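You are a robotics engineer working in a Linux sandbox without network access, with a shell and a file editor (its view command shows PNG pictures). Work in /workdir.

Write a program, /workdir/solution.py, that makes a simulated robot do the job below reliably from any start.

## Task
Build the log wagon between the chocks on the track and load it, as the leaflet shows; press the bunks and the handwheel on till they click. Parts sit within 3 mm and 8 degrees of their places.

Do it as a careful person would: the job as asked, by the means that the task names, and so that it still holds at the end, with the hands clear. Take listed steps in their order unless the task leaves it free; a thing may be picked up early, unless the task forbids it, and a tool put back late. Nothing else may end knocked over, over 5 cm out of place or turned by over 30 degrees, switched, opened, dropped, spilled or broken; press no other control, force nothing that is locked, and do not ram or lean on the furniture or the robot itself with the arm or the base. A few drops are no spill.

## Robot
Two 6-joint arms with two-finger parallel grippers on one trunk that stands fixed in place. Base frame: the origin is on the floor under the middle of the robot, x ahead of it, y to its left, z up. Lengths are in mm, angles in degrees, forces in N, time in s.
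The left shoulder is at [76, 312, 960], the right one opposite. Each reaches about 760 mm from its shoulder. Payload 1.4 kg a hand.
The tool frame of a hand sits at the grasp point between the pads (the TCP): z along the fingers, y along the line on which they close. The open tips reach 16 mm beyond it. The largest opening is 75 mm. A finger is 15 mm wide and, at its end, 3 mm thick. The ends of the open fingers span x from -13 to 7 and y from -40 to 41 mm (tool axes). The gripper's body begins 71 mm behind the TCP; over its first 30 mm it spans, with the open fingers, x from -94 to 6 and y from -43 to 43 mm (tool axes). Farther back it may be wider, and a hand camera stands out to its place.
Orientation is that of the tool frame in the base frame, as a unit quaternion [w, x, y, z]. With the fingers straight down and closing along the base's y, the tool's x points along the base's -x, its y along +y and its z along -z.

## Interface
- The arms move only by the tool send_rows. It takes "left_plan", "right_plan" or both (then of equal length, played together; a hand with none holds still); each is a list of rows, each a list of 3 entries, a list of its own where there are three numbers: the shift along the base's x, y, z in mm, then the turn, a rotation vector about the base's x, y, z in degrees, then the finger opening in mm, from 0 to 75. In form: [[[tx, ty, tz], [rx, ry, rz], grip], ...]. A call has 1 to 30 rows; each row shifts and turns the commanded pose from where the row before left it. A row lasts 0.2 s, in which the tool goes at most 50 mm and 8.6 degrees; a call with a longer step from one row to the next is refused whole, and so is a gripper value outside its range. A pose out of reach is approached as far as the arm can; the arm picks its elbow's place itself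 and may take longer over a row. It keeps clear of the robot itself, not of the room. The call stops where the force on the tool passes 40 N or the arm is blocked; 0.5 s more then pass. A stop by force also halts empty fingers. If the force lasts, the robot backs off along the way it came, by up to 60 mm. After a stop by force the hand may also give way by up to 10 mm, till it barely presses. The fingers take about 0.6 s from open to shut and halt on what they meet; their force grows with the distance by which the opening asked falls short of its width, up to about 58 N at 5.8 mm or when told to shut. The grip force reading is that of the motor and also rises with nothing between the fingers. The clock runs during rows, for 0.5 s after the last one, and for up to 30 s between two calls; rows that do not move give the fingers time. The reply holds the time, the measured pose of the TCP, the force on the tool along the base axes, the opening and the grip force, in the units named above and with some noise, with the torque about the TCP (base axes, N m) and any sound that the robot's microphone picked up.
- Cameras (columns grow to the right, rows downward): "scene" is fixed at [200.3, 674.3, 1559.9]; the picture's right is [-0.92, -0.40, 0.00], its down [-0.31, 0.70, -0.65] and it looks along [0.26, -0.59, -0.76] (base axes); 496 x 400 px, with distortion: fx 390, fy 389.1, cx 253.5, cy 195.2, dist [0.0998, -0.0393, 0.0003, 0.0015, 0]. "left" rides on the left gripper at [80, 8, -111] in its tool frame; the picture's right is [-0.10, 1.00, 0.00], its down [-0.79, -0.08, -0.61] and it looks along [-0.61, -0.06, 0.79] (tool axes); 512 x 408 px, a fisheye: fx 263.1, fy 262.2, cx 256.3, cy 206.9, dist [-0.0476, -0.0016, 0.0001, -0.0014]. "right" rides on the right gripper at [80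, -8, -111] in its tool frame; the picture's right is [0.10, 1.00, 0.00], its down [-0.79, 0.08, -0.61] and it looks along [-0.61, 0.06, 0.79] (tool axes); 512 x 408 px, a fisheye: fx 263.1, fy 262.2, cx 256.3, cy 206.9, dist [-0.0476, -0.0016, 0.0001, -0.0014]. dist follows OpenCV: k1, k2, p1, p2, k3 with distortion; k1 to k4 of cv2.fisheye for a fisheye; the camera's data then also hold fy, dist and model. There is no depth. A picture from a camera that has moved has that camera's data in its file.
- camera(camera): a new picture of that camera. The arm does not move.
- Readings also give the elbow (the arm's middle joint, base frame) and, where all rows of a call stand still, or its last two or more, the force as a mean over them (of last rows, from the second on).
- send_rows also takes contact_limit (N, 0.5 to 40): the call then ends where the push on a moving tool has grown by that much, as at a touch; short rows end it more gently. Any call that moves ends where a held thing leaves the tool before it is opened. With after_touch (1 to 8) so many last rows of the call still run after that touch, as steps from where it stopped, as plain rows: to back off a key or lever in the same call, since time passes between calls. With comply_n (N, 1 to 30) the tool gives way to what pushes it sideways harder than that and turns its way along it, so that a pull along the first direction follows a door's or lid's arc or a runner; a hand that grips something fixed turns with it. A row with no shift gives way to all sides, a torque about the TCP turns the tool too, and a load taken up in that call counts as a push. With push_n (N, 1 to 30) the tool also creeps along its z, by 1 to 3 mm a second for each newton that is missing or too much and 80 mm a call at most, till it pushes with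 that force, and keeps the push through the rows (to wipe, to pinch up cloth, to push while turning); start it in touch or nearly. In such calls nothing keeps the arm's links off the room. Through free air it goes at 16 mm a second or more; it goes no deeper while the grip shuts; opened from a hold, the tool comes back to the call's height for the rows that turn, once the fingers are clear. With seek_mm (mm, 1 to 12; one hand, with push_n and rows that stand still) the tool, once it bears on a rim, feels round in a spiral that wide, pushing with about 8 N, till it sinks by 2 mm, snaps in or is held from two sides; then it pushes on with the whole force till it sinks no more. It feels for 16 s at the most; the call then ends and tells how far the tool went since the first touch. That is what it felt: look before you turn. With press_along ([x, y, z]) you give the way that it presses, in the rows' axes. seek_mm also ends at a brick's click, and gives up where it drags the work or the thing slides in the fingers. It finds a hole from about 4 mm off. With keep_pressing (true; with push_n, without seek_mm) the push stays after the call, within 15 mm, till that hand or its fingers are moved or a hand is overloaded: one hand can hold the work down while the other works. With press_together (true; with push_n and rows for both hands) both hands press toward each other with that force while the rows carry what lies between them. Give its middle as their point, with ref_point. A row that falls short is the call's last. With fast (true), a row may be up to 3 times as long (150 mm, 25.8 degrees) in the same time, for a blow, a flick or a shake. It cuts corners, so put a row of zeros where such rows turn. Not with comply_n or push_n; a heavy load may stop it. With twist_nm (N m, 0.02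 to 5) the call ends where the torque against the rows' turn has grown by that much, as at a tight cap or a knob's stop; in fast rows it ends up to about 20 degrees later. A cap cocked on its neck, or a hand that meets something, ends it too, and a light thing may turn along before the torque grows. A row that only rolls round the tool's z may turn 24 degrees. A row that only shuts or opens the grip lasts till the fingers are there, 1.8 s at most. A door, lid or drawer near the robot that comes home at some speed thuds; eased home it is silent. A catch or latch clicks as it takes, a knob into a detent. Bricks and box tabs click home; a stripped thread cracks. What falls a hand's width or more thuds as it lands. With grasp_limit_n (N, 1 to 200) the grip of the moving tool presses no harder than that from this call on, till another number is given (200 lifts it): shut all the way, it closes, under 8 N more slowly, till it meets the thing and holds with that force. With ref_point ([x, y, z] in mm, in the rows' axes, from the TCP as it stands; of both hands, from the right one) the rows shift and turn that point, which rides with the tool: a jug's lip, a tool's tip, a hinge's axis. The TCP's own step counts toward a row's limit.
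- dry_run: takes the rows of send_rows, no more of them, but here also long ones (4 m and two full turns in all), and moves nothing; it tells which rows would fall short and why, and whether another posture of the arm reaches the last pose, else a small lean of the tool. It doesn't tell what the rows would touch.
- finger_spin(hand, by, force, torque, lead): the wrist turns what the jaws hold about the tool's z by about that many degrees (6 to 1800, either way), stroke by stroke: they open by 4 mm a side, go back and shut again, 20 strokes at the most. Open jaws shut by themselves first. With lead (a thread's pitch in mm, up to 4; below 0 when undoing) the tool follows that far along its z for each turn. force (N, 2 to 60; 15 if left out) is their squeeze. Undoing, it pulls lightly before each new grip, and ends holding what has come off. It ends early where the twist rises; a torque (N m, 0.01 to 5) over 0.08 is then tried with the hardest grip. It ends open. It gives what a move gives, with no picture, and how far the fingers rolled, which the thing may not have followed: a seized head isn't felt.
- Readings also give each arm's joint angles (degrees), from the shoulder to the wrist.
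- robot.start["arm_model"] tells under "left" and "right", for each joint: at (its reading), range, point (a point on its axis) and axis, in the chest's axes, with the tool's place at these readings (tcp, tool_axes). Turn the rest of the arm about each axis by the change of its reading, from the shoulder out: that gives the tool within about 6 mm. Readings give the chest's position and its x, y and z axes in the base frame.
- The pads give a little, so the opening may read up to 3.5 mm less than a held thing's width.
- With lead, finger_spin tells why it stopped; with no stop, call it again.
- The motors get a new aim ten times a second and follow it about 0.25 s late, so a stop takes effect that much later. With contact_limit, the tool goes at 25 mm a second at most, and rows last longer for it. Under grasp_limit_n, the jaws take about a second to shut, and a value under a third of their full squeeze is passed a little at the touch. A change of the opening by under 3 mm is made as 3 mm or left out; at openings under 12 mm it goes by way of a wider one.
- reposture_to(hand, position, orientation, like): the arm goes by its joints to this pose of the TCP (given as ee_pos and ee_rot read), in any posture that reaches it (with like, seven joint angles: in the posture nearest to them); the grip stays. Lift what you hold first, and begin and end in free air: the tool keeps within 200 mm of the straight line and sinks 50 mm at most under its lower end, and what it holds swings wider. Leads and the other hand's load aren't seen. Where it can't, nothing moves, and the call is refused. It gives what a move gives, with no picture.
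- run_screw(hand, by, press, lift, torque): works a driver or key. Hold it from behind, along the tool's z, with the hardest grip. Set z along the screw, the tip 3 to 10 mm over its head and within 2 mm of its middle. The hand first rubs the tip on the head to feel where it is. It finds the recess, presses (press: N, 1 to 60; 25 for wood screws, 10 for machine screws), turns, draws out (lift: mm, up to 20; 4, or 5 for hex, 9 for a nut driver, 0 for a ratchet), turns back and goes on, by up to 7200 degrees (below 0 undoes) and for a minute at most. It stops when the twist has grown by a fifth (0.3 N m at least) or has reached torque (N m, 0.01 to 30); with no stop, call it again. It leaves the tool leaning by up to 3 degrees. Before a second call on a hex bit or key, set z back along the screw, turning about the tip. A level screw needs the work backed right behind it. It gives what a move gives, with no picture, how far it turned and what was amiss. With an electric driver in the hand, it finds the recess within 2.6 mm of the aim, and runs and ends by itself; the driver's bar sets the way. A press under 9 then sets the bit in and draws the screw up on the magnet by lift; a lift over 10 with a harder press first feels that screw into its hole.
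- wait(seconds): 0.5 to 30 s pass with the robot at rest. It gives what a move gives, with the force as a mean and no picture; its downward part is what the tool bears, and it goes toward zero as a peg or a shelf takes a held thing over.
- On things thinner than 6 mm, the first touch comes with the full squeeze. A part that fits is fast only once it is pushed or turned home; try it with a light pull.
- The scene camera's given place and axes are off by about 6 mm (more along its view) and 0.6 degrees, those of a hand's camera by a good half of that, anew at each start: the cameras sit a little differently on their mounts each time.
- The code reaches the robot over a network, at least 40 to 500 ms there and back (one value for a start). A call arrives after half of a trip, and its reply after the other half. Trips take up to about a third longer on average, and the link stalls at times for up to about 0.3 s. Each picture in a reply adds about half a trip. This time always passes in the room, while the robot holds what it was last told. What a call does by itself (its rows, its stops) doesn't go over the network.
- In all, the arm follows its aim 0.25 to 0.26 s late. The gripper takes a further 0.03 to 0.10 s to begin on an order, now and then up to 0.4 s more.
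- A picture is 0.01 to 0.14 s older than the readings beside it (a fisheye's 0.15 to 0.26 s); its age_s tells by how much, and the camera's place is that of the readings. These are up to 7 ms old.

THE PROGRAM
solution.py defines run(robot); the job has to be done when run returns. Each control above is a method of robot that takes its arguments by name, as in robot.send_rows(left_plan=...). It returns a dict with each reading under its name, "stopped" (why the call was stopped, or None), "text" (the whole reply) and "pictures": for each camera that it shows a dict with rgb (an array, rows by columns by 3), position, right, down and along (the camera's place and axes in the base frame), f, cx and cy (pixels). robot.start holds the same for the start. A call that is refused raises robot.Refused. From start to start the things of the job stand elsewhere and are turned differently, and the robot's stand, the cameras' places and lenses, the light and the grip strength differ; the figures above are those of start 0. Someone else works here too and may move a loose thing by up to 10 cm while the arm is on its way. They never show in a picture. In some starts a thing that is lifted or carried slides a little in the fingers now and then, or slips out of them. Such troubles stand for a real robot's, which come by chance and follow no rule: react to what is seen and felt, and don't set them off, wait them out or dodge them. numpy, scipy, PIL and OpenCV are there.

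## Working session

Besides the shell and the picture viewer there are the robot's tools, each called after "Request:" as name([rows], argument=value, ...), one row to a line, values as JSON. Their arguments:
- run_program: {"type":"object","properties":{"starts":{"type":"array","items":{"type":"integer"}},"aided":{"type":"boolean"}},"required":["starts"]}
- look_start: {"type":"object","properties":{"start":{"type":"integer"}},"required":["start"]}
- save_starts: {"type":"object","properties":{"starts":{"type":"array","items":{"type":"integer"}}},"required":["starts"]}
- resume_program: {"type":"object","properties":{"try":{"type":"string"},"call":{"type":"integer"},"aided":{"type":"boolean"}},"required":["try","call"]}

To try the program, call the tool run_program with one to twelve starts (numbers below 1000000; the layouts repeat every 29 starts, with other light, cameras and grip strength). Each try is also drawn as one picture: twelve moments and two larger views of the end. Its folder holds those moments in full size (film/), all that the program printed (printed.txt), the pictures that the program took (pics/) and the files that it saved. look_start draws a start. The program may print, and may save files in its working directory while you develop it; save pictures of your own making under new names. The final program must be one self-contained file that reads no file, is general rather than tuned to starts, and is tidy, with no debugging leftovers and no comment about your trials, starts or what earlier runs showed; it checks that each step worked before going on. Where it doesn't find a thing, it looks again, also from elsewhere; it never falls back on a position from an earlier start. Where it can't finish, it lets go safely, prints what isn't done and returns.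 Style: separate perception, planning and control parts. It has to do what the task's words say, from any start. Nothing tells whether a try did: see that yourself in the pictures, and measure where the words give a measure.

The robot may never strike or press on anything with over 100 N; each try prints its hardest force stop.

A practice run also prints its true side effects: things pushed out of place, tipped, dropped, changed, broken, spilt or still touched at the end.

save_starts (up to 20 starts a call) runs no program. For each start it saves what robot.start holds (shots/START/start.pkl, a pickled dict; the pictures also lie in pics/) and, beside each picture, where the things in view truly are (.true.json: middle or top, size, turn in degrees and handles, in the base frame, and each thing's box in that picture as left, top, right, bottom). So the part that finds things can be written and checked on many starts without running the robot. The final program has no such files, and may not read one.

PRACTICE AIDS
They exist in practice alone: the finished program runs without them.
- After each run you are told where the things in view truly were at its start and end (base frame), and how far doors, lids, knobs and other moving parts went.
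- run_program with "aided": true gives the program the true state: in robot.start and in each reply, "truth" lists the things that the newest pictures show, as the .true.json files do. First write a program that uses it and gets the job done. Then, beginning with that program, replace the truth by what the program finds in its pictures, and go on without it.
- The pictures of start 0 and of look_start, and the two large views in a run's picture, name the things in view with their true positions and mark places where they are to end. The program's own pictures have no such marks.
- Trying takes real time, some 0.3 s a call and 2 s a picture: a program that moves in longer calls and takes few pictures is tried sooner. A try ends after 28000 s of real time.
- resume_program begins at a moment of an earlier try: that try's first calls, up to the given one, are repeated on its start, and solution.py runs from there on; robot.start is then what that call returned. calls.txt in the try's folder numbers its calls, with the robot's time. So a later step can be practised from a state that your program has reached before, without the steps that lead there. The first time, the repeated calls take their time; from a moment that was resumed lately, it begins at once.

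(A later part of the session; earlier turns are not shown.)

```bash
cd /workdir; cat src/50_hand.py src/60_worker.py src/62_place.py
```

```text
# ======================================================================================================
# Control: driving one arm
# ======================================================================================================

class Trouble(Exception):
    """A step did not work."""


class Link:
    """The robot, with its latest readings."""

    def __init__(self, robot):
        self.robot, self.reading = robot, robot.start

    def call(self, name, **arguments):
        try:
            reply = getattr(self.robot, name)(**arguments)
        except self.robot.Refused as refusal:
            raise Trouble(f"{name} was refused: {refusal}") from refusal
        if "left_ee_pos" in reply:
            self.reading = reply
        return reply


class Hand:
    """Moves an arm to true poses.

    A joint follows its motor with some play, and the motor trails its aim by its friction, so each joint
    is led by both. The aims are kept with a slow offset in them; a quicker one fades as the arm moves."""

    PLAY = np.array([0.15, 0.055, 0.0, 0.0, 0.11, 0.06])
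    TRAIL = np.array([0.08, 0.28, 0.13, 0.58, 0.6, 0.58])

    def __init__(self, link, side):
        self.link, self.side = link, side
        self.arm = Arm(link.reading, side)
        self.kinematics, self.calibration = self.arm.kinematics, self.arm.calibration
        self.aim, self.wander, self.last_joints = self.motors, np.zeros(6), self.motors
        self.asked_opening = min(self.opening, 75.0)
        self.held, self.carrier = None, None
        picture = link.reading["pictures"][side]
        self.lens, self.mount_known = Lens(picture), False
        self.nominal_mount = self.calibration.mount = inverse(self.read) @ View(picture, self.lens, self.opening).pose

    @property
    def motors(self):
        return self.kinematics.solve(read_pose(self.link.reading, self.side))

    @property
    def joints(self):
        motors = self.motors
        self.last_joints = np.clip(self.last_joints, motors - self.PLAY, motors + self.PLAY)
        return self.last_joints

    @property
    def read(self):
        return self.kinematics.forward(self.joints)

    @property
    def tool(self):
        return self.calibration.tool(self.read)

    pose = tool

    @property
    def solids(self):
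        return self.arm.solids(self.posture, self.opening)

    @property
    def load(self):
        return None if self.held is None else apply(self.held.own, self.held.kind.shape.skin)

    @property
    def posture(self):
        return self.arm.solve(self.tool)

    @property
    def opening(self):
        return self.link.reading[self.side + "_opening"]

    @property
    def force(self):
        return np.array(self.link.reading[self.side + "_wrist_force"])

    def joints_for(self, tool):
        return self.kinematics.solve(self.calibration.reading_for(tool))

    def rows(self, aims):
        """Rows that take the commanded pose through these joint angles."""
        poses, rows = self.kinematics.forward(np.array([self.aim, *aims])), []
        for a, b in zip(poses, poses[1:]):
            count = int((np.array(gap(a, b)) / (45, 8.2)).max()) + 1
            step = difference(b, a) / count
            rows += [[step[:3].tolist(), np.degrees(step[3:]).tolist(), self.asked_opening]] * count
        return rows

    def send(self, rows, **options):
        return self.link.call("send_rows", **{self.side + "_plan": rows}, **options)

    def still(self, count=1):
        return [[[0.0] * 3, [0.0] * 3, self.asked_opening]] * count

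    def forget_aim(self):
        self.aim, self.wander = self.motors, np.zeros(6)

    def follow(self, path, learn=True, **options):
        """Leads the joints through a list of angles; tells whether nothing stopped them."""
        path, before, first_motors, slack = np.array(path), self.joints, self.motors, self.PLAY + self.TRAIL
        lead, aims = np.clip(self.aim + self.wander - before, -slack, slack), []
        for q, step in zip(path, np.diff(path, axis=0, prepend=before[None])):
            share = np.clip(np.abs(step) / (0.3 * slack), 0, 1)
            lead = share * np.sign(step) * slack + (1 - share) * lead
            aims.append(q + lead)
        points = self.kinematics.forward(np.array([self.aim + self.wander, *aims]))[:, :3, 3]
        length = np.linalg.norm(np.diff(points, axis=0), axis=1).sum()
        self.wander = self.wander * np.exp(-length / 9)
        low, high = self.kinematics.limits.T
        low = np.maximum(low + 0.5, [-999, -999, self.kinematics.straight + 3, -999, -999, -999])
        aims = np.clip(aims - self.wander, low, high - 0.5)
        rows = self.rows(aims) + self.still(not options)
        for first in range(0, len(rows), 30):
            reply = self.send(rows[first:first + 30], **options)
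            if reply["stopped"] or "out of reach" in reply["text"]:
                self.forget_aim()
                return False
        self.aim = aims[-1]
        for q in path:
            self.last_joints = np.where(np.abs(q - path[-1]) > 1.5 * slack, q, self.last_joints)
        if learn:
            self._learn_aim(first_motors, lead, length)
        return True

    def _learn_aim(self, before, lead, length):
        """A motor that has moved tells where its aim lies; one that stuck, that it lies near."""
        now, believed = self.motors, self.aim + self.wander
        slid = (np.abs(now - before) > 0.04) & ((length < 30) | (np.abs(lead) > 0.8 * self.TRAIL))
        way = np.sign(now - before if length < 30 else lead)
        surprise = np.where(slid, now + way * self.TRAIL, np.clip(believed, now - self.TRAIL, now + self.TRAIL)) - believed
        size = gap(self.kinematics.forward(believed + surprise), self.kinematics.forward(believed))[0]
        lasting = max(np.interp(length, (20, 150), (0.15, 0.6)), np.interp(size, (2, 6), (0.15, 0.8)))
        self.aim = self.aim + lasting * surprise
        self.wander = self.wander + (1 - lasting) * np.array([0.6, 0.3, 0.6, 0.1, 0, 0]) * surprise

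    def swing(self, route):
        """Goes through true postures by the joints."""
        q = self.posture
        error = self.joints - q
        final = self.joints_for(self.arm.forward(route[-1])) - route[-1]
        path = []
        for goal in route:
            count = int(np.abs(goal - q).max() / 6) + 1
            while np.abs(goal - q).max() > 0.01:
                leg = np.linspace(q, goal, count + 1)
                poses = self.kinematics.forward(leg)
                if (np.array([gap(a, b) for a, b in zip(poses, poses[1:])]) < (32, 6.2)).all():
                    path += list(leg[1:])
                    break
                count += 1 + count // 5
            q = goal
        if len(path) > 1:
            path.insert(-1, 0.7 * path[-1] + 0.3 * path[-2])
        return not path or self.follow(np.array(path) + np.linspace(error, final, len(path) + 1)[1:])

    def line(self, tool, step=12.0, learn=True, **options):
        """Goes straight to a true pose."""
        first, last = self.read, self.calibration.reading_for(tool)
        length, angle = gap(last, first)
        count = int(max(length / step, angle / 4)) + 1
        poses = [nudged(first, difference(last, first) * (k + 1) / count) for k in range(count)]
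        return self.follow(self.kinematics.solve(np.array(poses)), learn, **options)

    def shift(self, step, rows=1):
        """Shifts the commanded pose, with no lead."""
        reply = self.send([[(np.array(step) / rows).tolist(), [0.0] * 3, self.asked_opening]] * rows + self.still())
        self.aim = self.kinematics.solve(shifted(self.kinematics.forward(self.aim), step))
        if reply["stopped"]:
            self.forget_aim()

    def steer(self, aside):
        """A small step of the command that takes a point of the tool towards a level shift."""
        out = (self.tool[:3, 3] - self.arm.base) * [1, 1, 0]
        sweep = np.radians(np.cross(self.kinematics.axes[0], out))
        swing = aside @ unit(sweep)
        idle = np.sign(swing) * self.PLAY[0] - (self.motors - self.joints)[0]
        return 0.45 * aside / max(np.linalg.norm(aside) / 2.5, 1) + 0.6 * idle * sweep * (abs(swing) > 0.35)

    def glide(self, point, goal, pace=1.0, push=4.0):
        """Comes down steadily until a point of the tool is at the goal's height, steering it to the goal.

        Gives the height left, if the hand is held up though it is led lower by push."""
        led = height = (apply(self.tool, point) - goal)[2]
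        while height > 0.3 and height - led < push:
            step = min(pace, height + 0.3)
            self.shift(self.steer((goal - apply(self.tool, point)) * [1, 1, 0]) - step * EZ)
            height = (apply(self.tool, point) - goal)[2]
            led = min(led - step + 0.08, height)
        return height

    def set_opening(self, opening, force=None):
        self.asked_opening = float(np.clip(opening, 0, 75))
        self.send(self.still(2), **({"grasp_limit_n": force} if force else {}))
        return self.opening
# ======================================================================================================
# Control: looking and moving with both arms
# ======================================================================================================

class Lost(Trouble):
    """A thing is not where it was."""

    def __init__(self, thing):
        super().__init__(f"the {thing.kind.name} is not where it was")
        self.thing = thing


class Worker:
    """Both hands, in the scene that they see."""

    def __init__(self, robot):
        self.link, self.scene = Link(robot), Scene()
        self.left, self.right = self.hands = [Hand(self.link, side) for side in ("left", "right")]

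    def other(self, hand):
        return self.right if hand is self.left else self.left

    def obstacles(self, hand, *but):
        return self.scene.room + self.scene.solids(hand.held, *but) + self.other(hand).solids

    def snap(self, hand):
        """A new picture, taken at rest and placed by the mat's grid."""
        for _ in range(3):
            view = View(self.link.call("camera", camera=hand.side)["pictures"][hand.side], hand.lens, hand.opening)
            if gap(view.pose, hand.kinematics.forward(hand.motors) @ hand.nominal_mount)[0] < 2:
                break
            self.link.call("wait", seconds=0.5)
        view.read, view.screens = hand.read, self.other(hand).solids
        if not hand.mount_known:
            mount = measure_mount([view], hand.nominal_mount)
            if mount is not None:
                hand.calibration.mount, hand.mount_known = mount, True
        view.mount = hand.calibration.mount
        self.scene.origin = register(view, *hand.calibration.expect(view.read), self.scene.origin)
        self.scene.views.append(view)
        return view

    def look(self, hands, spreads=None):
        """Takes a picture with each hand and fits the given things anew. Gives those that didn't show."""
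        views = {hand: self.snap(hand) for hand in hands}
        shots = list(views.values())
        for hand, view in views.items():
            if hand.held:
                hand.held.carrier, hand.held.own = view, inverse(view.mount) @ hand.held.own
        if min(view.share for view in shots) < 0.8 or not spreads:
            self.scene.adjust({}, shots)
        priors, missing = {}, []
        for thing, spread in (spreads or {}).items():
            axes = thing.carrier.tool[:3, :3] if thing.carrier in shots else np.eye(3)
            fit = self.scene.follow(thing, shots, spread, axes)
            if fit.support > LOOKS[thing.kind].least - 0.1:
                thing.pose, priors[thing] = fit.pose, spread_prior(spread, axes)
            else:
                missing.append(thing)
        self.fits = self.scene.adjust(priors, shots) if priors else {}
        for hand, view in views.items():
            hand.calibration.learn(view.read, view.pose, view.covariance)
            if hand.held:
                hand.held.carrier, hand.held.own = hand, view.mount @ hand.held.own
        return missing

    def see(self, hands, spreads):
        """As look, but each of the things has to show."""
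        for thing in self.look(hands, spreads):
            raise Lost(thing)

    def go(self, hand, posture):
        route = plan_path(hand.arm, hand.posture, posture, hand.opening, self.obstacles(hand), hand.load)
        if route is None:
            raise Trouble(f"no free way for the {hand.side} arm")
        if not hand.swing(route):
            raise Trouble(f"the {hand.side} arm was stopped on its way")

    def park(self, hand):
        if np.abs(hand.posture - PARKED).max() > 6:
            self.go(hand, PARKED)

    def face(self, hand, target, distance, elevation, azimuths=(0,), extra=Solids(), **sight):
        """Brings the hand's camera to see a point; tells whether it could."""
        obstacles = self.obstacles(hand) + extra
        posture = plan_view(hand.arm, np.array(target, float), hand.opening, obstacles, distance, elevation, azimuths, **sight)
        if posture is not None:
            self.go(hand, posture)
        return posture is not None

    def take(self, hand, thing, hold, force=200):
        """Grasps a thing and lifts it clear."""
        grip = inverse(thing.pose) @ hold.tool

        def tool_at(height):
            tool = thing.pose @ grip
            return shifted(tool, way_out(tool) * height)

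        hand.set_opening(hold.opening)
        self.go(hand, hand.arm.solve(tool_at(HOVER)))
        self.see([hand], {thing: RESTING})
        hand.line(tool_at(16), 4)
        hand.line(tool_at(5), 3)
        self.see([hand], {thing: RESTING})
        hand.glide(PAD, apply(tool_at(0), PAD), 1.5)
        opening = hand.set_opening(0, force)
        if not -4.5 < opening - hold.grip.width < 2.5:
            raise Trouble(f"the fingers shut to {opening:.0f} mm on the {thing.kind.name}")
        thing.mount_on(hand)
        thing.own[1, 3] -= apply(thing.own, apply(grip, PAD))[1]
        hand.held = thing
        hand.line(shifted(hand.tool, (thing.kind.depth + 16) * EZ), learn=False)
        self.see([hand], {thing: IN_HAND})
class Builder(Worker):
    """Puts parts in their places."""

    def watch(self, hand, point, tool):
        """Brings the other hand's camera to where it sees the point while this hand works there."""
        helper = self.other(hand)
        working = union(hand.arm.solids(hand.arm.solve(shifted(tool, height * EZ)), hand.opening + 16) for height in (0, 40))
        own_sight = unit(point - apply(tool, hand.arm.mount[:3, 3]))
        return self.face(helper, point, 190, 35, range(-60, 61, 20), working, screens=working, across=own_sight)

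    def align(self, hand, carrier, place, height, eyes, tolerance, tries=4):
        """Brings the held part down to a height over its place, by what the cameras see. Gives the error left."""
        part = hand.held
        watched = {part: IN_HAND} | ({} if carrier.kind in LANDMARKS else {carrier: SEATED})

        def over(lift):
            return carrier.pose @ pose((height + lift) * EZ) @ place

        for attempt in range(tries):
            self.see(eyes, watched) if attempt == 0 else hand.line(over(16) @ inverse(part.own), 4)
            hand.line(over(6) @ inverse(part.own), 2.5)
            self.see(eyes, watched)
            hand.glide(part.own[:3, 3], over(0)[:3, 3])
            error = np.linalg.norm((part.pose - over(0))[:2, 3]), gap(part.pose, over(0))[1]
            if error[0] < tolerance and error[1] < 1.5:
                break
        return error

    def let_go(self, hand, opening, carrier):
        part = hand.held
        part.mount_on(carrier)
        hand.held = None
        hand.set_opening(opening, 200)
        hand.line(shifted(hand.tool, way_out(hand.tool) * HOVER), learn=False)
```

```bash
cd /workdir; cat src/40_paths.py src/42_grasps.py src/12_fingers.py
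```

```text
# ======================================================================================================
# Planning: room for the arm
# ======================================================================================================

DOWN = np.diag([-1.0, 1.0, -1.0])
PARKED = np.array([-28.0, 5, 104, 60, 90, 0])
PLINTH = box((-200, 166), both_ways(440), (0, 908))


def finger_spheres():
    """Rows of (x, distance from the pad's plane, z, radius, margin) that fill a finger."""
    rows, z = [], Fingers.Z[-1] - 1.2
    while z > Fingers.Z[0]:
        radius = np.interp(z, Fingers.Z, Fingers.THICK) / 2
        front, back = Fingers.FRONT - radius, np.interp(z, Fingers.Z, Fingers.BACK) + radius
        margin = np.interp(z, (-40, 8), (2.5, 0.5))
        rows += [(x, radius, z, radius, margin) for x in np.linspace(back, front, int((front - back) / radius / 2) + 2)]
        z -= 1.7 * radius
    return np.array(rows)


FINGER_SPHERES = finger_spheres()


class Arm:
    """An arm as the planner sees it: true joint angles, in the mat's coordinates."""

    def __init__(self, start, side):
        self.side = side
        self.kinematics = Kinematics(start, side)
        self.calibration = Calibration(self.kinematics)

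    @property
    def origin(self):
        return self.calibration.state[Calibration.ORIGIN]

    @property
    def mount(self):
        return self.calibration.mount

    @property
    def base(self):
        return self.kinematics.points[0] + self.origin

    def solve(self, tools):
        return self.kinematics.solve(pose(-self.origin) @ tools)

    def forward(self, q):
        return pose(self.origin) @ self.kinematics.forward(q)

    def spare(self, q):
        return self.kinematics.spare(q - self.calibration.state[:6] * [0, 0, 0, 1, 1, 1])

    def spheres(self, q, opening):
        """Spheres that fill the arm at an array of postures: centres, radii, and the margins they want."""
        tool, points, axes = self.kinematics.chain(q)
        fingers = [FINGER_SPHERES * [1, side, 1, 1, 1] + [0, side * opening / 2, 0, 0, 0] for side in SIDES]
        lens = self.mount[:3, 3]
        body = [(x, y, -80, 13, 2) for x in np.linspace(-82, -6, 4) for y in np.linspace(-34, 34, 5)]
        body += [(-44, 0, z, 33, 4) for z in (-110, -135, -160)] + [(-80, 0, -102, 20, 3)]
        body += [(*p, 6, 3) for p in np.linspace((-5, 0, -125), lens - 12 * self.mount[:3, 2], 7)[:-1]]
        body += [(*lens - 12 * self.mount[:3, 2], 17, 2)]
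        hand = np.concatenate([*fingers, body])
        centres = hand[:, :3] @ tool[..., :3, :3].swapaxes(-1, -2) + tool[..., None, :3, 3]
        links = [points[..., a, :] + share * (points[..., a + 1, :] - points[..., a, :])
                 for a in (1, 2) for share in np.linspace(0.2, 1, 5)]
        links += [points[..., 4, :], points[..., 4, :] - 30 * axes[..., 4, :]]
        return (np.concatenate([centres, np.stack(links, -2)], -2) + self.origin,
                np.r_[hand[:, 3], [44] * 10, 36, 36], np.r_[hand[:, 4], [8] * 12])

    def solids(self, q, opening):
        """The arm as an obstacle for the other one."""
        tool, points, axes = self.kinematics.chain(q)
        hand = union([Fingers(opening).body, box((-95, 8), both_ways(max(opening / 2 + 26, 47)), (-95, -60)),
                      cylinder((-44, 0, -90), (-44, 0, -200), 34),
                      box((-20, 104), self.mount[1, 3] + np.array([-16, 16]), (-138, -100))])
        links = [cylinder(points[k] - 40 * unit(points[k + 1] - points[k]),
                          points[k + 1] + 40 * unit(points[k + 1] - points[k]), 45) for k in (1, 2)]
        links.append(cylinder(points[4] + 30 * axes[4], points[4] - 70 * axes[4], 36))
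        return (hand.at(tool) + union(links)).at(pose(self.origin))

    def own_room(self, q):
        """Room between the hand and the robot's plinth and upper arm, which the robot judges by its readings."""
        tool, points, axes = self.kinematics.chain(q - self.calibration.state[:6])
        hand = np.array([(-44, 0, -110, 37), (-44, 0, -160, 37), (-80, 0, -102, 23), (0, 0, -20, 45), (0, 0, -70, 40),
                         (*self.mount[:3, 3] - 12 * self.mount[:3, 2], 19)])
        centres = hand[:, :3] @ tool[:, :3, :3].swapaxes(1, 2) + tool[:, None, :3, 3]
        centres = np.concatenate([centres, points[:, 3:5], (points[:, 4] - 30 * axes[:, 4])[:, None]], 1)
        shoulder, link = points[:, 1:2], points[:, 2:3] - points[:, 1:2]
        along = np.clip(((centres - shoulder) * link).sum(2) / (link * link).sum(2), -0.2, 1)
        to_link = np.linalg.norm(centres - shoulder - along[..., None] * link, axis=2) - 58
        to_plinth = PLINTH.distance(centres.reshape(-1, 3)).reshape(len(q), -1)
        return (np.minimum(to_link, to_plinth) - np.r_[hand[:, 3], 52, 44, 44]).min(1)

    def clearance(self, q, opening, obstacles, load=None):
        """Room (mm) beyond the margins, for each of a list of postures; load is points in the tool's axes."""
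        centres, radii, margins = self.spheres(q, opening)
        need = radii + margins
        room = self.own_room(q)
        room[room >= 0] = 30.0
        if load is not None:
            tools = self.forward(q)
            centres = np.concatenate([centres, load @ tools[:, :3, :3].swapaxes(1, 2) + tools[:, None, :3, 3]], 1)
            need = np.r_[need, np.zeros(len(load))]
        low, high = centres.min(0), centres.max(0)
        for group in np.array_split(np.argsort(need), 4):
            a, b = low[group].min(0), high[group].max(0)
            near = obstacles.near((a + b) / 2, np.linalg.norm(b - a) / 2 + need[group].max() + 30)
            distance = near.distance(centres[:, group].reshape(-1, 3)).reshape(len(q), -1)
            room = np.minimum(room, (distance - need[group]).min(1))
        return room


def plan_path(arm, start, goal, opening, obstacles, load=None):
    """Postures that lead from start to goal with room to spare, or None."""
    ends, sway = np.array([start, goal]), np.array([1, 1, 0.7, 0.5, 0.5, 0.4])
    end_room = arm.clearance(ends, opening, obstacles, load)
    end_tools = arm.forward(ends)

    def roomy(q):
        away = np.linalg.norm(arm.forward(q)[:, None, :3, 3] - end_tools[:, :3, 3], axis=2)
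        need = np.minimum((np.minimum(end_room, 0.5 * end_room) - 0.5 + 0.15 * away).min(1), 14)
        return arm.clearance(q, opening, obstacles, load) >= need

    def free(a, b):
        q = np.linspace(a, b, int(np.abs((b - a) * sway).max() / 1.5) + 2)
        return all(roomy(part).all() for part in (q[::5], q))

    if free(start, goal):
        return [goal]
    lifts = np.pad([(-4, -2, 4), (-9, 0, 4), (-16, 5, 4), (-25, 16, 0), (-38, 32, 0), (-55, 50, 0)], ((0, 0), (1, 2)))
    nodes = np.concatenate([*ends[:, None] + lifts, *(arm.solve(pose(height * EZ) @ end_tools) for height in (25, 60, 120))])
    scatter = np.random.default_rng(0).normal(size=(160, 6)) * np.linspace(4, 22, 160)[:, None] / sway
    for vias in nodes, np.concatenate([nodes, np.resize(np.r_[ends, ends, nodes[4:8]], scatter.shape) + scatter]):
        vias = vias[(arm.spare(vias) > -3) & (vias[:, 2] < 150)]
        route = shortest_route(np.concatenate([ends, vias[roomy(vias)] if len(vias) else vias]), sway, free)
        if route is not None:
            return route
    return None


def shortest_route(nodes, scale, free):
    """The nodes after the first on the shortest free way to the second, or None; legs are judged only when needed."""
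    lengths = np.linalg.norm((nodes[:, None] - nodes) * scale, axis=2) + 3
    judged = {}
    for _ in range(300):
        before = csgraph.dijkstra(lengths, indices=1, return_predecessors=True)[1]
        if before[0] < 0:
            break
        route = [0]
        while route[-1] != 1:
            route.append(before[route[-1]])
        for a, b in zip(route, route[1:]):
            if (a, b) not in judged:
                judged[a, b] = judged[b, a] = free(nodes[a], nodes[b])
            if not judged[a, b]:
                lengths[a, b] = lengths[b, a] = 0
                break
        else:
            return list(nodes[route[1:]])
    return None


def plan_view(arm, target, opening, obstacles, distance, elevation, azimuths=(0,), screens=None, across=None):
    """A posture from which the camera sees the target from about one of those ways; azimuth 0 is from the shoulder.

    Nothing of the screens may stand in between, and a line of sight across the given one is preferred."""
    bearing = np.degrees(np.arctan2(*(target - arm.base)[1::-1]))
    tools, costs = [], []
    asides = sorted({azimuth + aside for azimuth in azimuths for aside in (0, -20, 20, -40, 40)})
    for far, lower, aside in itertools.product((1.0, 1.2, 1.5, 1.9), (0, 10, 20, 32, -10), asides):
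        heading = about(EZ, bearing + aside)
        sight = heading @ about(EY, elevation - lower) @ EX
        eye = target - far * distance * sight
        cost = 6 * (far - 1) + (lower / 16) ** 2 + (np.abs(aside - np.array(azimuths)).min() / 35) ** 2
        if screens is not None:
            cost += 12 * screens.hides(target + 9 * np.r_[np.eye(3), -np.eye(3)[:2]], eye).mean()
        if across is not None:
            cost += 5 * (sight @ across) ** 2
        for off in (12, 22, 32):
            rot = heading @ about(EY, elevation - lower - off - np.degrees(np.arcsin(arm.mount[2, 2]))) @ DOWN
            tools.append(pose(eye - rot @ arm.mount[:3, 3], rot))
            costs.append(cost + ((off - 22) / 16) ** 2)
    q = arm.solve(np.array(tools))
    order = np.argsort(costs)
    order = order[(arm.spare(q[order]) > 8) & (q[order, 2] < 140)]
    for batch in np.array_split(order, len(order) // 12 + 1) if len(order) else ():
        roomy = batch[arm.clearance(q[batch], opening, obstacles) > 12]
        if len(roomy):
            return q[roomy[0]]
    return None
# ======================================================================================================
# Planning: grasps
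# ======================================================================================================

HOVER = 28.0
Site = collections.namedtuple("Site", "pose obstacles gap")
Hold = collections.namedtuple("Hold", "cost grip tool opening")
Transfer = collections.namedtuple("Transfer", "cost arm take put")


def way_out(tool):
    """The way in which open fingers leave a part: as nearly upward as their pads allow."""
    return unit(EZ - tool[:3, 1] * tool[2, 1])


def stretch_cost(arm, tools):
    """What it costs to have the tool at each pose and a little above it; infinite out of reach."""
    low, high = (arm.solve(pose(height * EZ) @ tools) for height in (0, 18))
    spare = np.minimum(arm.spare(low), arm.spare(high))
    inward = np.maximum(low[:, 0] - 45, 0)
    return np.where((spare > -2) & (inward < 22), (np.maximum(16 - spare, 0) / 9) ** 2 + (inward / 12) ** 2, np.inf)


class Holds:
    """All ways for one arm to hold a part at a site; their room is worked out only when it is asked for."""

    def __init__(self, arm, kind, site, ways):
        self.arm, self.kind, self.site, self.ways = arm, kind, site, ways
        self.tools = site.pose @ kind.symmetries @ np.array([grip.pose for grip in ways])[:, None]
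        self.costs = np.full(self.tools.shape[:2], np.inf)
        upright = self.tools[..., 2, 2] < -0.3
        roll = np.degrees(np.arcsin(np.abs(self.tools[upright][:, 2, 1])))
        self.costs[upright] = stretch_cost(arm, self.tools[upright]) + (roll / 22) ** 2
        self.obstacles = site.obstacles + kind.shape.body.at(site.pose)
        self.known = {}

    def best(self, k):
        """The best hold with the k-th grip, or None."""
        if k not in self.known:
            self.known[k] = self._search(k)
        return self.known[k]

    def _search(self, k):
        order = np.argsort(self.costs[k])[:16]
        order = order[np.isfinite(self.costs[k, order])]
        grip, found = self.ways[k], None
        if not len(order):
            return None
        for play in (self.site.gap, 3.5) if self.site.gap > 3.5 else (self.site.gap,):
            opening, tools = max(min(grip.width + 2 * play, 75), 12.5), self.tools[k, order]
            rooms = self.arm.clearance(self.arm.solve(tools), opening, self.obstacles)
            costs = self.costs[k, order] + (np.maximum(2.5 - rooms, 0) / 2) ** 2 + 0.3 * (self.site.gap - play)
            for j in np.argsort(costs):
                if rooms[j] < 0 or found is not None and costs[j] > found.cost:
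                    continue
                way = [shifted(tools[j], way_out(tools[j]) * height) for height in (7, 15, HOVER)]
                if self.arm.clearance(self.arm.solve(np.array(way)), opening, self.obstacles).min() >= 0:
                    found = Hold(costs[j], grip, tools[j], opening)
        return found


def plan_transfer(arms, kind, source, target, fitting=True, limit=np.inf):
    """The best way to take a part at one site and put it down at another, or None."""
    ways = [grip for grip in kind.grips if grip.fitting or not fitting]
    options = []
    for arm in arms:
        takes, puts = Holds(arm, kind, source, ways), Holds(arm, kind, target, ways)
        least = takes.costs.min(1) + puts.costs.min(1) + [grip.cost for grip in ways]
        options += [(cost, k, takes, puts) for k, cost in enumerate(least) if cost < limit]
    best = None
    for least, k, takes, puts in sorted(options, key=lambda option: option[0]):
        if least >= limit:
            break
        if puts.best(k) and takes.best(k):
            cost = ways[k].cost + takes.best(k).cost + puts.best(k).cost
            if cost < limit:
                best, limit = Transfer(cost, takes.arm, takes.best(k), puts.best(k)), cost
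    return best
class Fingers:
    """The two fingers as their own camera sees them, in the tool's axes."""

    # Straight stretches of a finger's silhouette: two ends as (x, distance from the pad's plane, z), and a count.
    STRETCHES = (((-10.7, -0.1, 9.0), (-30.5, 0.85, -12.2), 14), ((6.7, 3.1, 11.6), (6.4, 6.9, -9.5), 8),
                 ((6.3, 8.9, -15.8), (6.4, 19.8, -42.2), 10), ((5.9, 1.1, 15.5), (5.9, 1.4, 15.5), 2))
    # The finger's section at several z: the x of its slanted edge, and its thickness.
    Z = (-62.0, -52.0, -42.0, -27.0, -12.0, 11.0, 16.0)
    BACK = (-95.0, -95.0, -77.0, -50.0, -31.0, -9.5, -4.5)
    THICK = (26.0, 24.0, 20.0, 13.6, 7.4, 3.2, 2.4)
    FRONT = 6.5

    def __init__(self, opening):
        self.opening = opening

    @property
    def body(self):
        levels = (16, 11, 4, -4, -12, -20, -27, -35, -42, -52, -62)
        return union(box((np.interp((a + b) / 2, self.Z, self.BACK), self.FRONT),
                         side * (self.opening / 2 + np.array([0, np.interp((a + b) / 2, self.Z, self.THICK)])), (a, b))
                     for a, b in zip(levels, levels[1:]) for side in SIDES)

    def outline(self, eye):
        points, tangents = [], []
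        for side, (a, b, count) in itertools.product((-1, 1), self.STRETCHES):
            a, b = (np.array([x, side * (y + self.opening / 2), z]) for x, y, z in (a, b))
            points.append(np.linspace(a, b, count))
            tangents.append(np.tile(unit(b - a), (count, 1)))
        return np.concatenate(points), np.concatenate(tangents)

    def hide(self, points, eye, margin=1.2):
        """Whether the fingers or the gripper's body stand between the eye and each point."""
        hidden = np.zeros(len(points), bool)
        if not len(points):
            return hidden
        sight = points - eye
        with np.errstate(divide="ignore", invalid="ignore"):
            shares = [(self.FRONT - eye[0]) / sight[:, 0]]
            shares += [(side * (self.opening / 2 + 0.3) - eye[1]) / sight[:, 1] for side in (-1, 1)]
            for k, share in enumerate(shares):
                x, y, z = (eye + share[:, None] * sight).T
                ahead = (share > 0) & (share < 1)
                pad = margin if k == 0 else 0.0
                off = np.abs(y) - self.opening / 2
                hidden |= (ahead & (z < self.Z[-1] + margin) & (x < self.FRONT + margin) & (off > -pad)
                           & (x > np.interp(z, self.Z, self.BACK) - 3 * margin)
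                           & (off < np.interp(z, self.Z, self.THICK) + margin))
                if k == 0:
                    hidden |= ahead & (z < self.Z[0] + 4) & (np.abs(y) < self.opening / 2 + 40)
        return hidden | (sight[:, 2] < -0.5 * sight[:, 0])
```

```bash
cd /workdir; cat dev/dbg.py dev/surv.py dev/ex9.py dev/ex15.py /tmp/main.py dev/off.py dev/ov.py
```

```text
# ---- development harness ----
import pickle, time, os, re, traceback
np.set_printoptions(precision=2, suppress=True, linewidth=200)
cv2.setNumThreads(1)
class DBG:
    n=0; f=None; truth={}; t0=time.process_time(); shot=0; robot=None
def say(*a):
    if DBG.f is None: DBG.f=open('log.txt','w')
    print('[%d %.0fs]'%(DBG.n,time.process_time()-DBG.t0),*a,file=DBG.f,flush=True)
_call=Link.call
def call(self,name,**a):
    DBG.n+=1
    r=_call(self,name,**a)
    if r.get('truth'): DBG.last_truth=r['truth']
    for t in r.get('truth',[]): DBG.truth[(t['name'],tuple(t['centre']))]=t
    txt=r['text']; extra=[l for l in txt.split('\n') if not re.match(r'(time_s|left_|right_|chest|$)',l)]
    if name!='camera' and (r.get('stopped') or len(extra)>DBG.__dict__.get('quiet',1)): say('   >>',name,{k:v for k,v in a.items() if 'plan' not in k},r.get('stopped'),' / '.join(extra)[:400])
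    return r
Link.call=call
def dd(a,b):
    d=difference(a,b); d[3:]=np.degrees(d[3:]); return d
def overlay(v,things,scene,centre,name,half=80,sc=3):
    u=np.round(v.project(centre)).astype(int); u=np.clip(u,half-20,[511-half+20,407-half+20])
    im=cv2.warpAffine(v.rgb[:,:,::-1],np.array([[-sc,0,sc*(u[0]+half)],[0,-sc,sc*(u[1]+half)]],float),(2*half*sc,2*half*sc),flags=cv2.INTER_CUBIC)
    im=(255*(im/255.)**0.7).astype(np.uint8)
    for t,col in zip(things,[(0,0,255),(255,255,0),(0,255,255),(255,0,255)]*3):
        for q in (u+half-visible_lines(t.kind.shape,t.pose,v,scene.screens(t))[1])*sc: cv2.circle(im,tuple(np.round(q*16).astype(int)),14,col,-1,cv2.LINE_AA,4)
    cv2.putText(im,name,(5,18),0,0.55,(0,255,255),2); os.makedirs('o',exist_ok=True); cv2.imwrite('o/'+name+'.jpg',im,[1,88])
_look=Worker.look
def look(self,hands,spreads=None):
    before={t:t.pose for t in spreads or {}}; own={t:t.own for t in before}; tools=[h.tool for h in hands]
    missing=_look(self,hands,spreads); views=list(self.scene.views)[-len(hands):]
    for k,(h,v,t) in enumerate(zip(hands,views,tools)):
        name='%03d'%(DBG.n-len(hands)+1+k)
        say('  look',name,h.side,'share %.2f'%v.share,'innov',dd(h.tool,t),'doubt %.2f'%v.doubt(h.tool[:3,3]))
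        if spreads: overlay(v,list(spreads),self.scene,list(spreads)[0].centre,name)
        if DBG.__dict__.get('keep',True):
            os.makedirs('w',exist_ok=True)
            pickle.dump(dict(rgb=v.rgb,side=h.side,pose=v.pose,cov=v.covariance,share=v.share,mount=v.mount,opening=v.fingers.opening,screens=(v.screens.poses,v.screens.halves,v.screens.round),things=[(t.kind.name,t.pose,t is h.held) for t in self.scene.things]),open('w/'+name+'.pkl','wb'))
    for t in before:
        f=self.fits.get(t)
        say('     ',t.kind.name,'MISSING' if t in missing else ' '.join('%.2f/%d'%e for e in f.each),'own moved',dd(t.own,own[t]),'at',t.pose[:3,3])
    return missing
Worker.look=look
class _P(pickle.Pickler):
    def persistent_id(s,o):
        if isinstance(o,Kind): return ('kind',o.name)
        if isinstance(o,type) and globals().get(o.__name__) is o: return ('class',o.__name__)
        if o is DBG.robot: return ('robot','')
class _U(pickle.Unpickler):
    def persistent_load(s,p):
        if p[0]=='kind': return [k for k in globals().values() if isinstance(k,Kind) and k.name==p[1]][0]
        return globals()[p[1]] if p[0]=='class' else DBG.robot
def checkpoint(w,name):
    views=w.scene.views; w.scene.views=collections.deque(maxlen=views.maxlen); reading=w.link.reading; w.link.reading={k:v for k,v in reading.items() if k!='pictures'}
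    with open('cp_%s.pkl'%name,'wb') as f: _P(f).dump((w,DBG.n,DBG.truth))
    w.scene.views=views; w.link.reading=reading; say('== checkpoint',name,'call',DBG.n)
def restore(robot,path):
    DBG.robot=robot; w,DBG.n,DBG.truth=_U(open(path,'rb')).load(); return w
def save_lens(robot):
    if 'left' in robot.start.get('pictures',{}): pickle.dump(robot.start['pictures'],open('lens.pkl','wb'))
NAMES={'wheelset':WHEELSET,'wagon frame':FRAME,'knuckle coupler':COUPLER,'stake':STAKE,'log':LOG,'log bunk':BUNK,'brake handwheel':HANDWHEEL,'chocked track':TRACK,'wagon frame board':FRAME_BOARD,'wheel and log board':LOG_BOARD}
_restore=restore
def restore(robot,path):
    w=_restore(robot,path)
    for h in w.hands:
        if not hasattr(h,'wander'): h.wander=np.zeros(6); h.last_joints=h.motors
    return w
def survey(w):
    L,R=w.hands; S=w.scene
    for hand,spots in((L,[(390,200,0,5),(400,90,-15,10),(430,330,10,25)]),(R,[(390,-130,10,5),(400,-20,20,10),(420,-260,0,20)])):
        if hand is R:
            k=Calibration.ORIGIN; R.calibration.state[k]=L.calibration.state[k]; R.calibration.covariance[k,k]=L.calibration.covariance[k,k]+np.eye(3)
        for x,y,yaw,lean in spots:
            w.go(hand,hand.arm.solve(pose((x,y,900),about(EZ,yaw)@about(EY,-lean)@DOWN))); w.look([hand])
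        w.park(hand)
    def add(kind,low,high,n):
        F=find(kind,list(S.views),low,high,n,S.solids()); S.things+=[Thing(kind,f.pose) for f in F]; say(kind.name,[(f.pose[:3,3],round(f.support,2)) for f in F])
    add(TRACK,(350,-100,742),(680,250,742),1); xt,yt=S.things[0].pose[:2,3]
    add(LEAFLET,(xt+190,yt-200,742),(xt+290,yt+80,742),1)
    S.room=box((150,1500),(-900,900),(600,830))
    for hand,spots in((L,[(-110,260,70,0),(-110,260,55,-50),(10,260,70,0),(170,260,60,0),(0,0,65,0)]),(R,[(-150,-190,70,0),(-150,-310,70,0),(-150,-250,55,55),(-150,-250,55,-55),(30,-280,65,0)])):
        for dx,dy,el,az in spots:
            if w.face(hand,(xt+dx,yt+dy,750.),250,el,(az,)): w.look([hand])
        w.park(hand)
    add(FRAME_BOARD,(xt-130,yt+190,742),(xt+20,yt+350,742),1); add(LOG_BOARD,(xt-110,yt-350,742),(xt+50,yt-200,742),1)
    add(FRAME,(xt-160,yt+180,742),(xt+60,yt+430,752),1); add(LOG,(xt-150,yt-400,742),(xt+200,yt-150,752),3)
    add(STAKE,(xt-240,yt+140,742),(xt+60,yt+330,755),4)
    add(COUPLER,(xt-240,yt+130,742),(xt+290,yt+430,752),2); add(HANDWHEEL,(xt-240,yt+130,742),(xt+290,yt+430,752),1)
    add(BUNK,(xt-240,yt-490,742),(xt+60,yt-90,754),2); add(WHEELSET,(xt-240,yt-490,742),(xt+60,yt-90,754),2)
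    S.room=box((xt-240,1500),(-1200,1200),(600,742))
def replan(w,hand,goal,gap_=4):
    part=hand.held; ob=w.scene.room+w.scene.solids(part)
    return Holds(hand.arm,part.kind,Site(goal,ob,gap_),[Grip(inverse(part.own),hand.opening+1.5,0,True)]).best(0)
def fetch(w,th,carrier,place,hands,pick_gap=8,put_gap=4):
    S=w.scene; ob=S.room+S.solids(th)
    tr=plan_transfer([h.arm for h in hands],th.kind,Site(th.pose,ob,pick_gap),Site(carrier.pose@place,ob,put_gap))
    hand=[h for h in hands if h.arm is tr.arm][0]; say('TRANSFER',th.kind.name,hand.side,'cost %.2f'%tr.cost,tr.take.tool[:3,2],tr.put.tool[:3,2])
    w.park(w.other(hand)); w.take(hand,th,tr.take); say('held',hand.opening)
    return hand,tr
def transfer(w,th,carrier,place,hands,insert,helper=True,pick_gap=8,put_gap=4):
    hand,tr=fetch(w,th,carrier,place,hands,pick_gap,put_gap)
    hold=replan(w,hand,carrier.pose@place,put_gap) or tr.put
    place=inverse(carrier.pose)@hold.tool@th.own
    w.go(hand,hand.arm.solve(shifted(hold.tool,(th.kind.depth+20)*EZ)))
    eyes=[hand]+([w.other(hand)] if helper and w.watch(hand,(carrier.pose@place)[:3,3],hold.tool) else [])
    say('align',w.align(hand,carrier,place,th.kind.depth+1,eyes,0.8))
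    insert(w,hand,carrier,place,eyes)
    say('before release',dd(inverse(carrier.pose)@th.pose,place))
    w.let_go(hand,hold.opening,carrier); w.look(eyes,{th:RESTING}|({} if carrier.kind in LANDMARKS else {carrier:SEATED})); say('RESULT',th.kind.name,dd(th.own,place),th.own[:3,3])
def lower(w,hand,carrier,place,eyes):
    th=hand.held; say('   left',hand.glide(th.own[:3,3],(carrier.pose@place)[:3,3]-0.5*EZ,1.3),hand.force)
    w.look(eyes,{th:IN_HAND}|({} if carrier.kind in LANDMARKS else {carrier:SEATED}))
def start(robot,cp='/workdir/runs/015_start4/cp_frame.pkl'):
    w=restore(robot,cp); w.link.reading=robot.start
    import shutil; shutil.copy('/workdir/runs/015_start4/lens.pkl','.')
    for b in w.scene.of(BUNK):
        if b.pose[2,2]<0: b.pose=b.pose@pose((0,0,14),about(EY,180))
    return w
def rel(hand,carrier,place): return dd(inverse(carrier.pose)@hand.held.pose,place)
def seekin(w,hand,carrier,place,eyes,force=25):
    th=hand.held; goal=(carrier.pose@place)[:3,3]
    say('   left',hand.glide(th.own[:3,3],goal,1.0,push=3),hand.force,rel(hand,carrier,place))
    w.look(eyes,{th:IN_HAND,carrier:SEATED}); say('rel',rel(hand,carrier,place))
    r=hand.send(hand.still(3),push_n=force,seek_mm=3,press_along=[0,0,-1]); hand.forget_aim(); say('seek',rel(hand,carrier,place),hand.force,r['text'][-600:])
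    w.look(eyes,{th:IN_HAND,carrier:SEATED}); say('rel',rel(hand,carrier,place))
def gentle(w,hand,carrier,place,eyes):
    th=hand.held; goal=(carrier.pose@place)[:3,3]
    for dz in (3.5,0):
        say('   left',hand.glide(th.own[:3,3],goal+dz*EZ,0.8,push=3),hand.force,rel(hand,carrier,place))
        w.look(eyes,{th:IN_HAND,carrier:(1,1,1,0.5,3,1)}); r=rel(hand,carrier,place); say('rel',r,'frame',dd(carrier.pose,S0))
        if r[2]>5.5: break
def run(robot):
    global S0
    w=start(robot); S=w.scene; L,R=w.hands; F=S.of(FRAME)[0]; S0=F.pose
    try:
        for b,s in zip(S.of(COUPLER),(180,0)):
            transfer(w,b,F,spun(EZ,s)@flat_pose(125.3,0,22),[L],gentle)
            checkpoint(w,'c%d'%s)
    except Exception: say(traceback.format_exc())
exec(open('/workdir/dev/data.py').read())
exec(open('/workdir/dev/dbg.py').read())
def say(*a): print(*a)
import sys,glob,cv2,numpy as np
d=sys.argv[1]; names=sys.argv[2:]; fs=sorted(glob.glob(d+'/o/*.jpg'))
cols=4; scale=0.8
sel=[]
for n in names:
    if n.startswith('c'): cols=int(n[1:]); continue
    if n.startswith('s'): scale=float(n[1:]); continue
    a,b=(n.split('-')+[n])[:2]; sel+=[f for f in fs if int(a)<=int(f.split('/')[-1][:-4])<=int(b)]
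ims=[cv2.resize(cv2.imread(f),None,fx=scale,fy=scale,interpolation=cv2.INTER_AREA) for f in (sel or fs)]
cols=min(cols,len(ims))
while len(ims)%cols: ims.append(ims[0]*0)
cv2.imwrite('/workdir/v/a.png',np.vstack([np.hstack(ims[i:i+cols]) for i in range(0,len(ims),cols)]))
```

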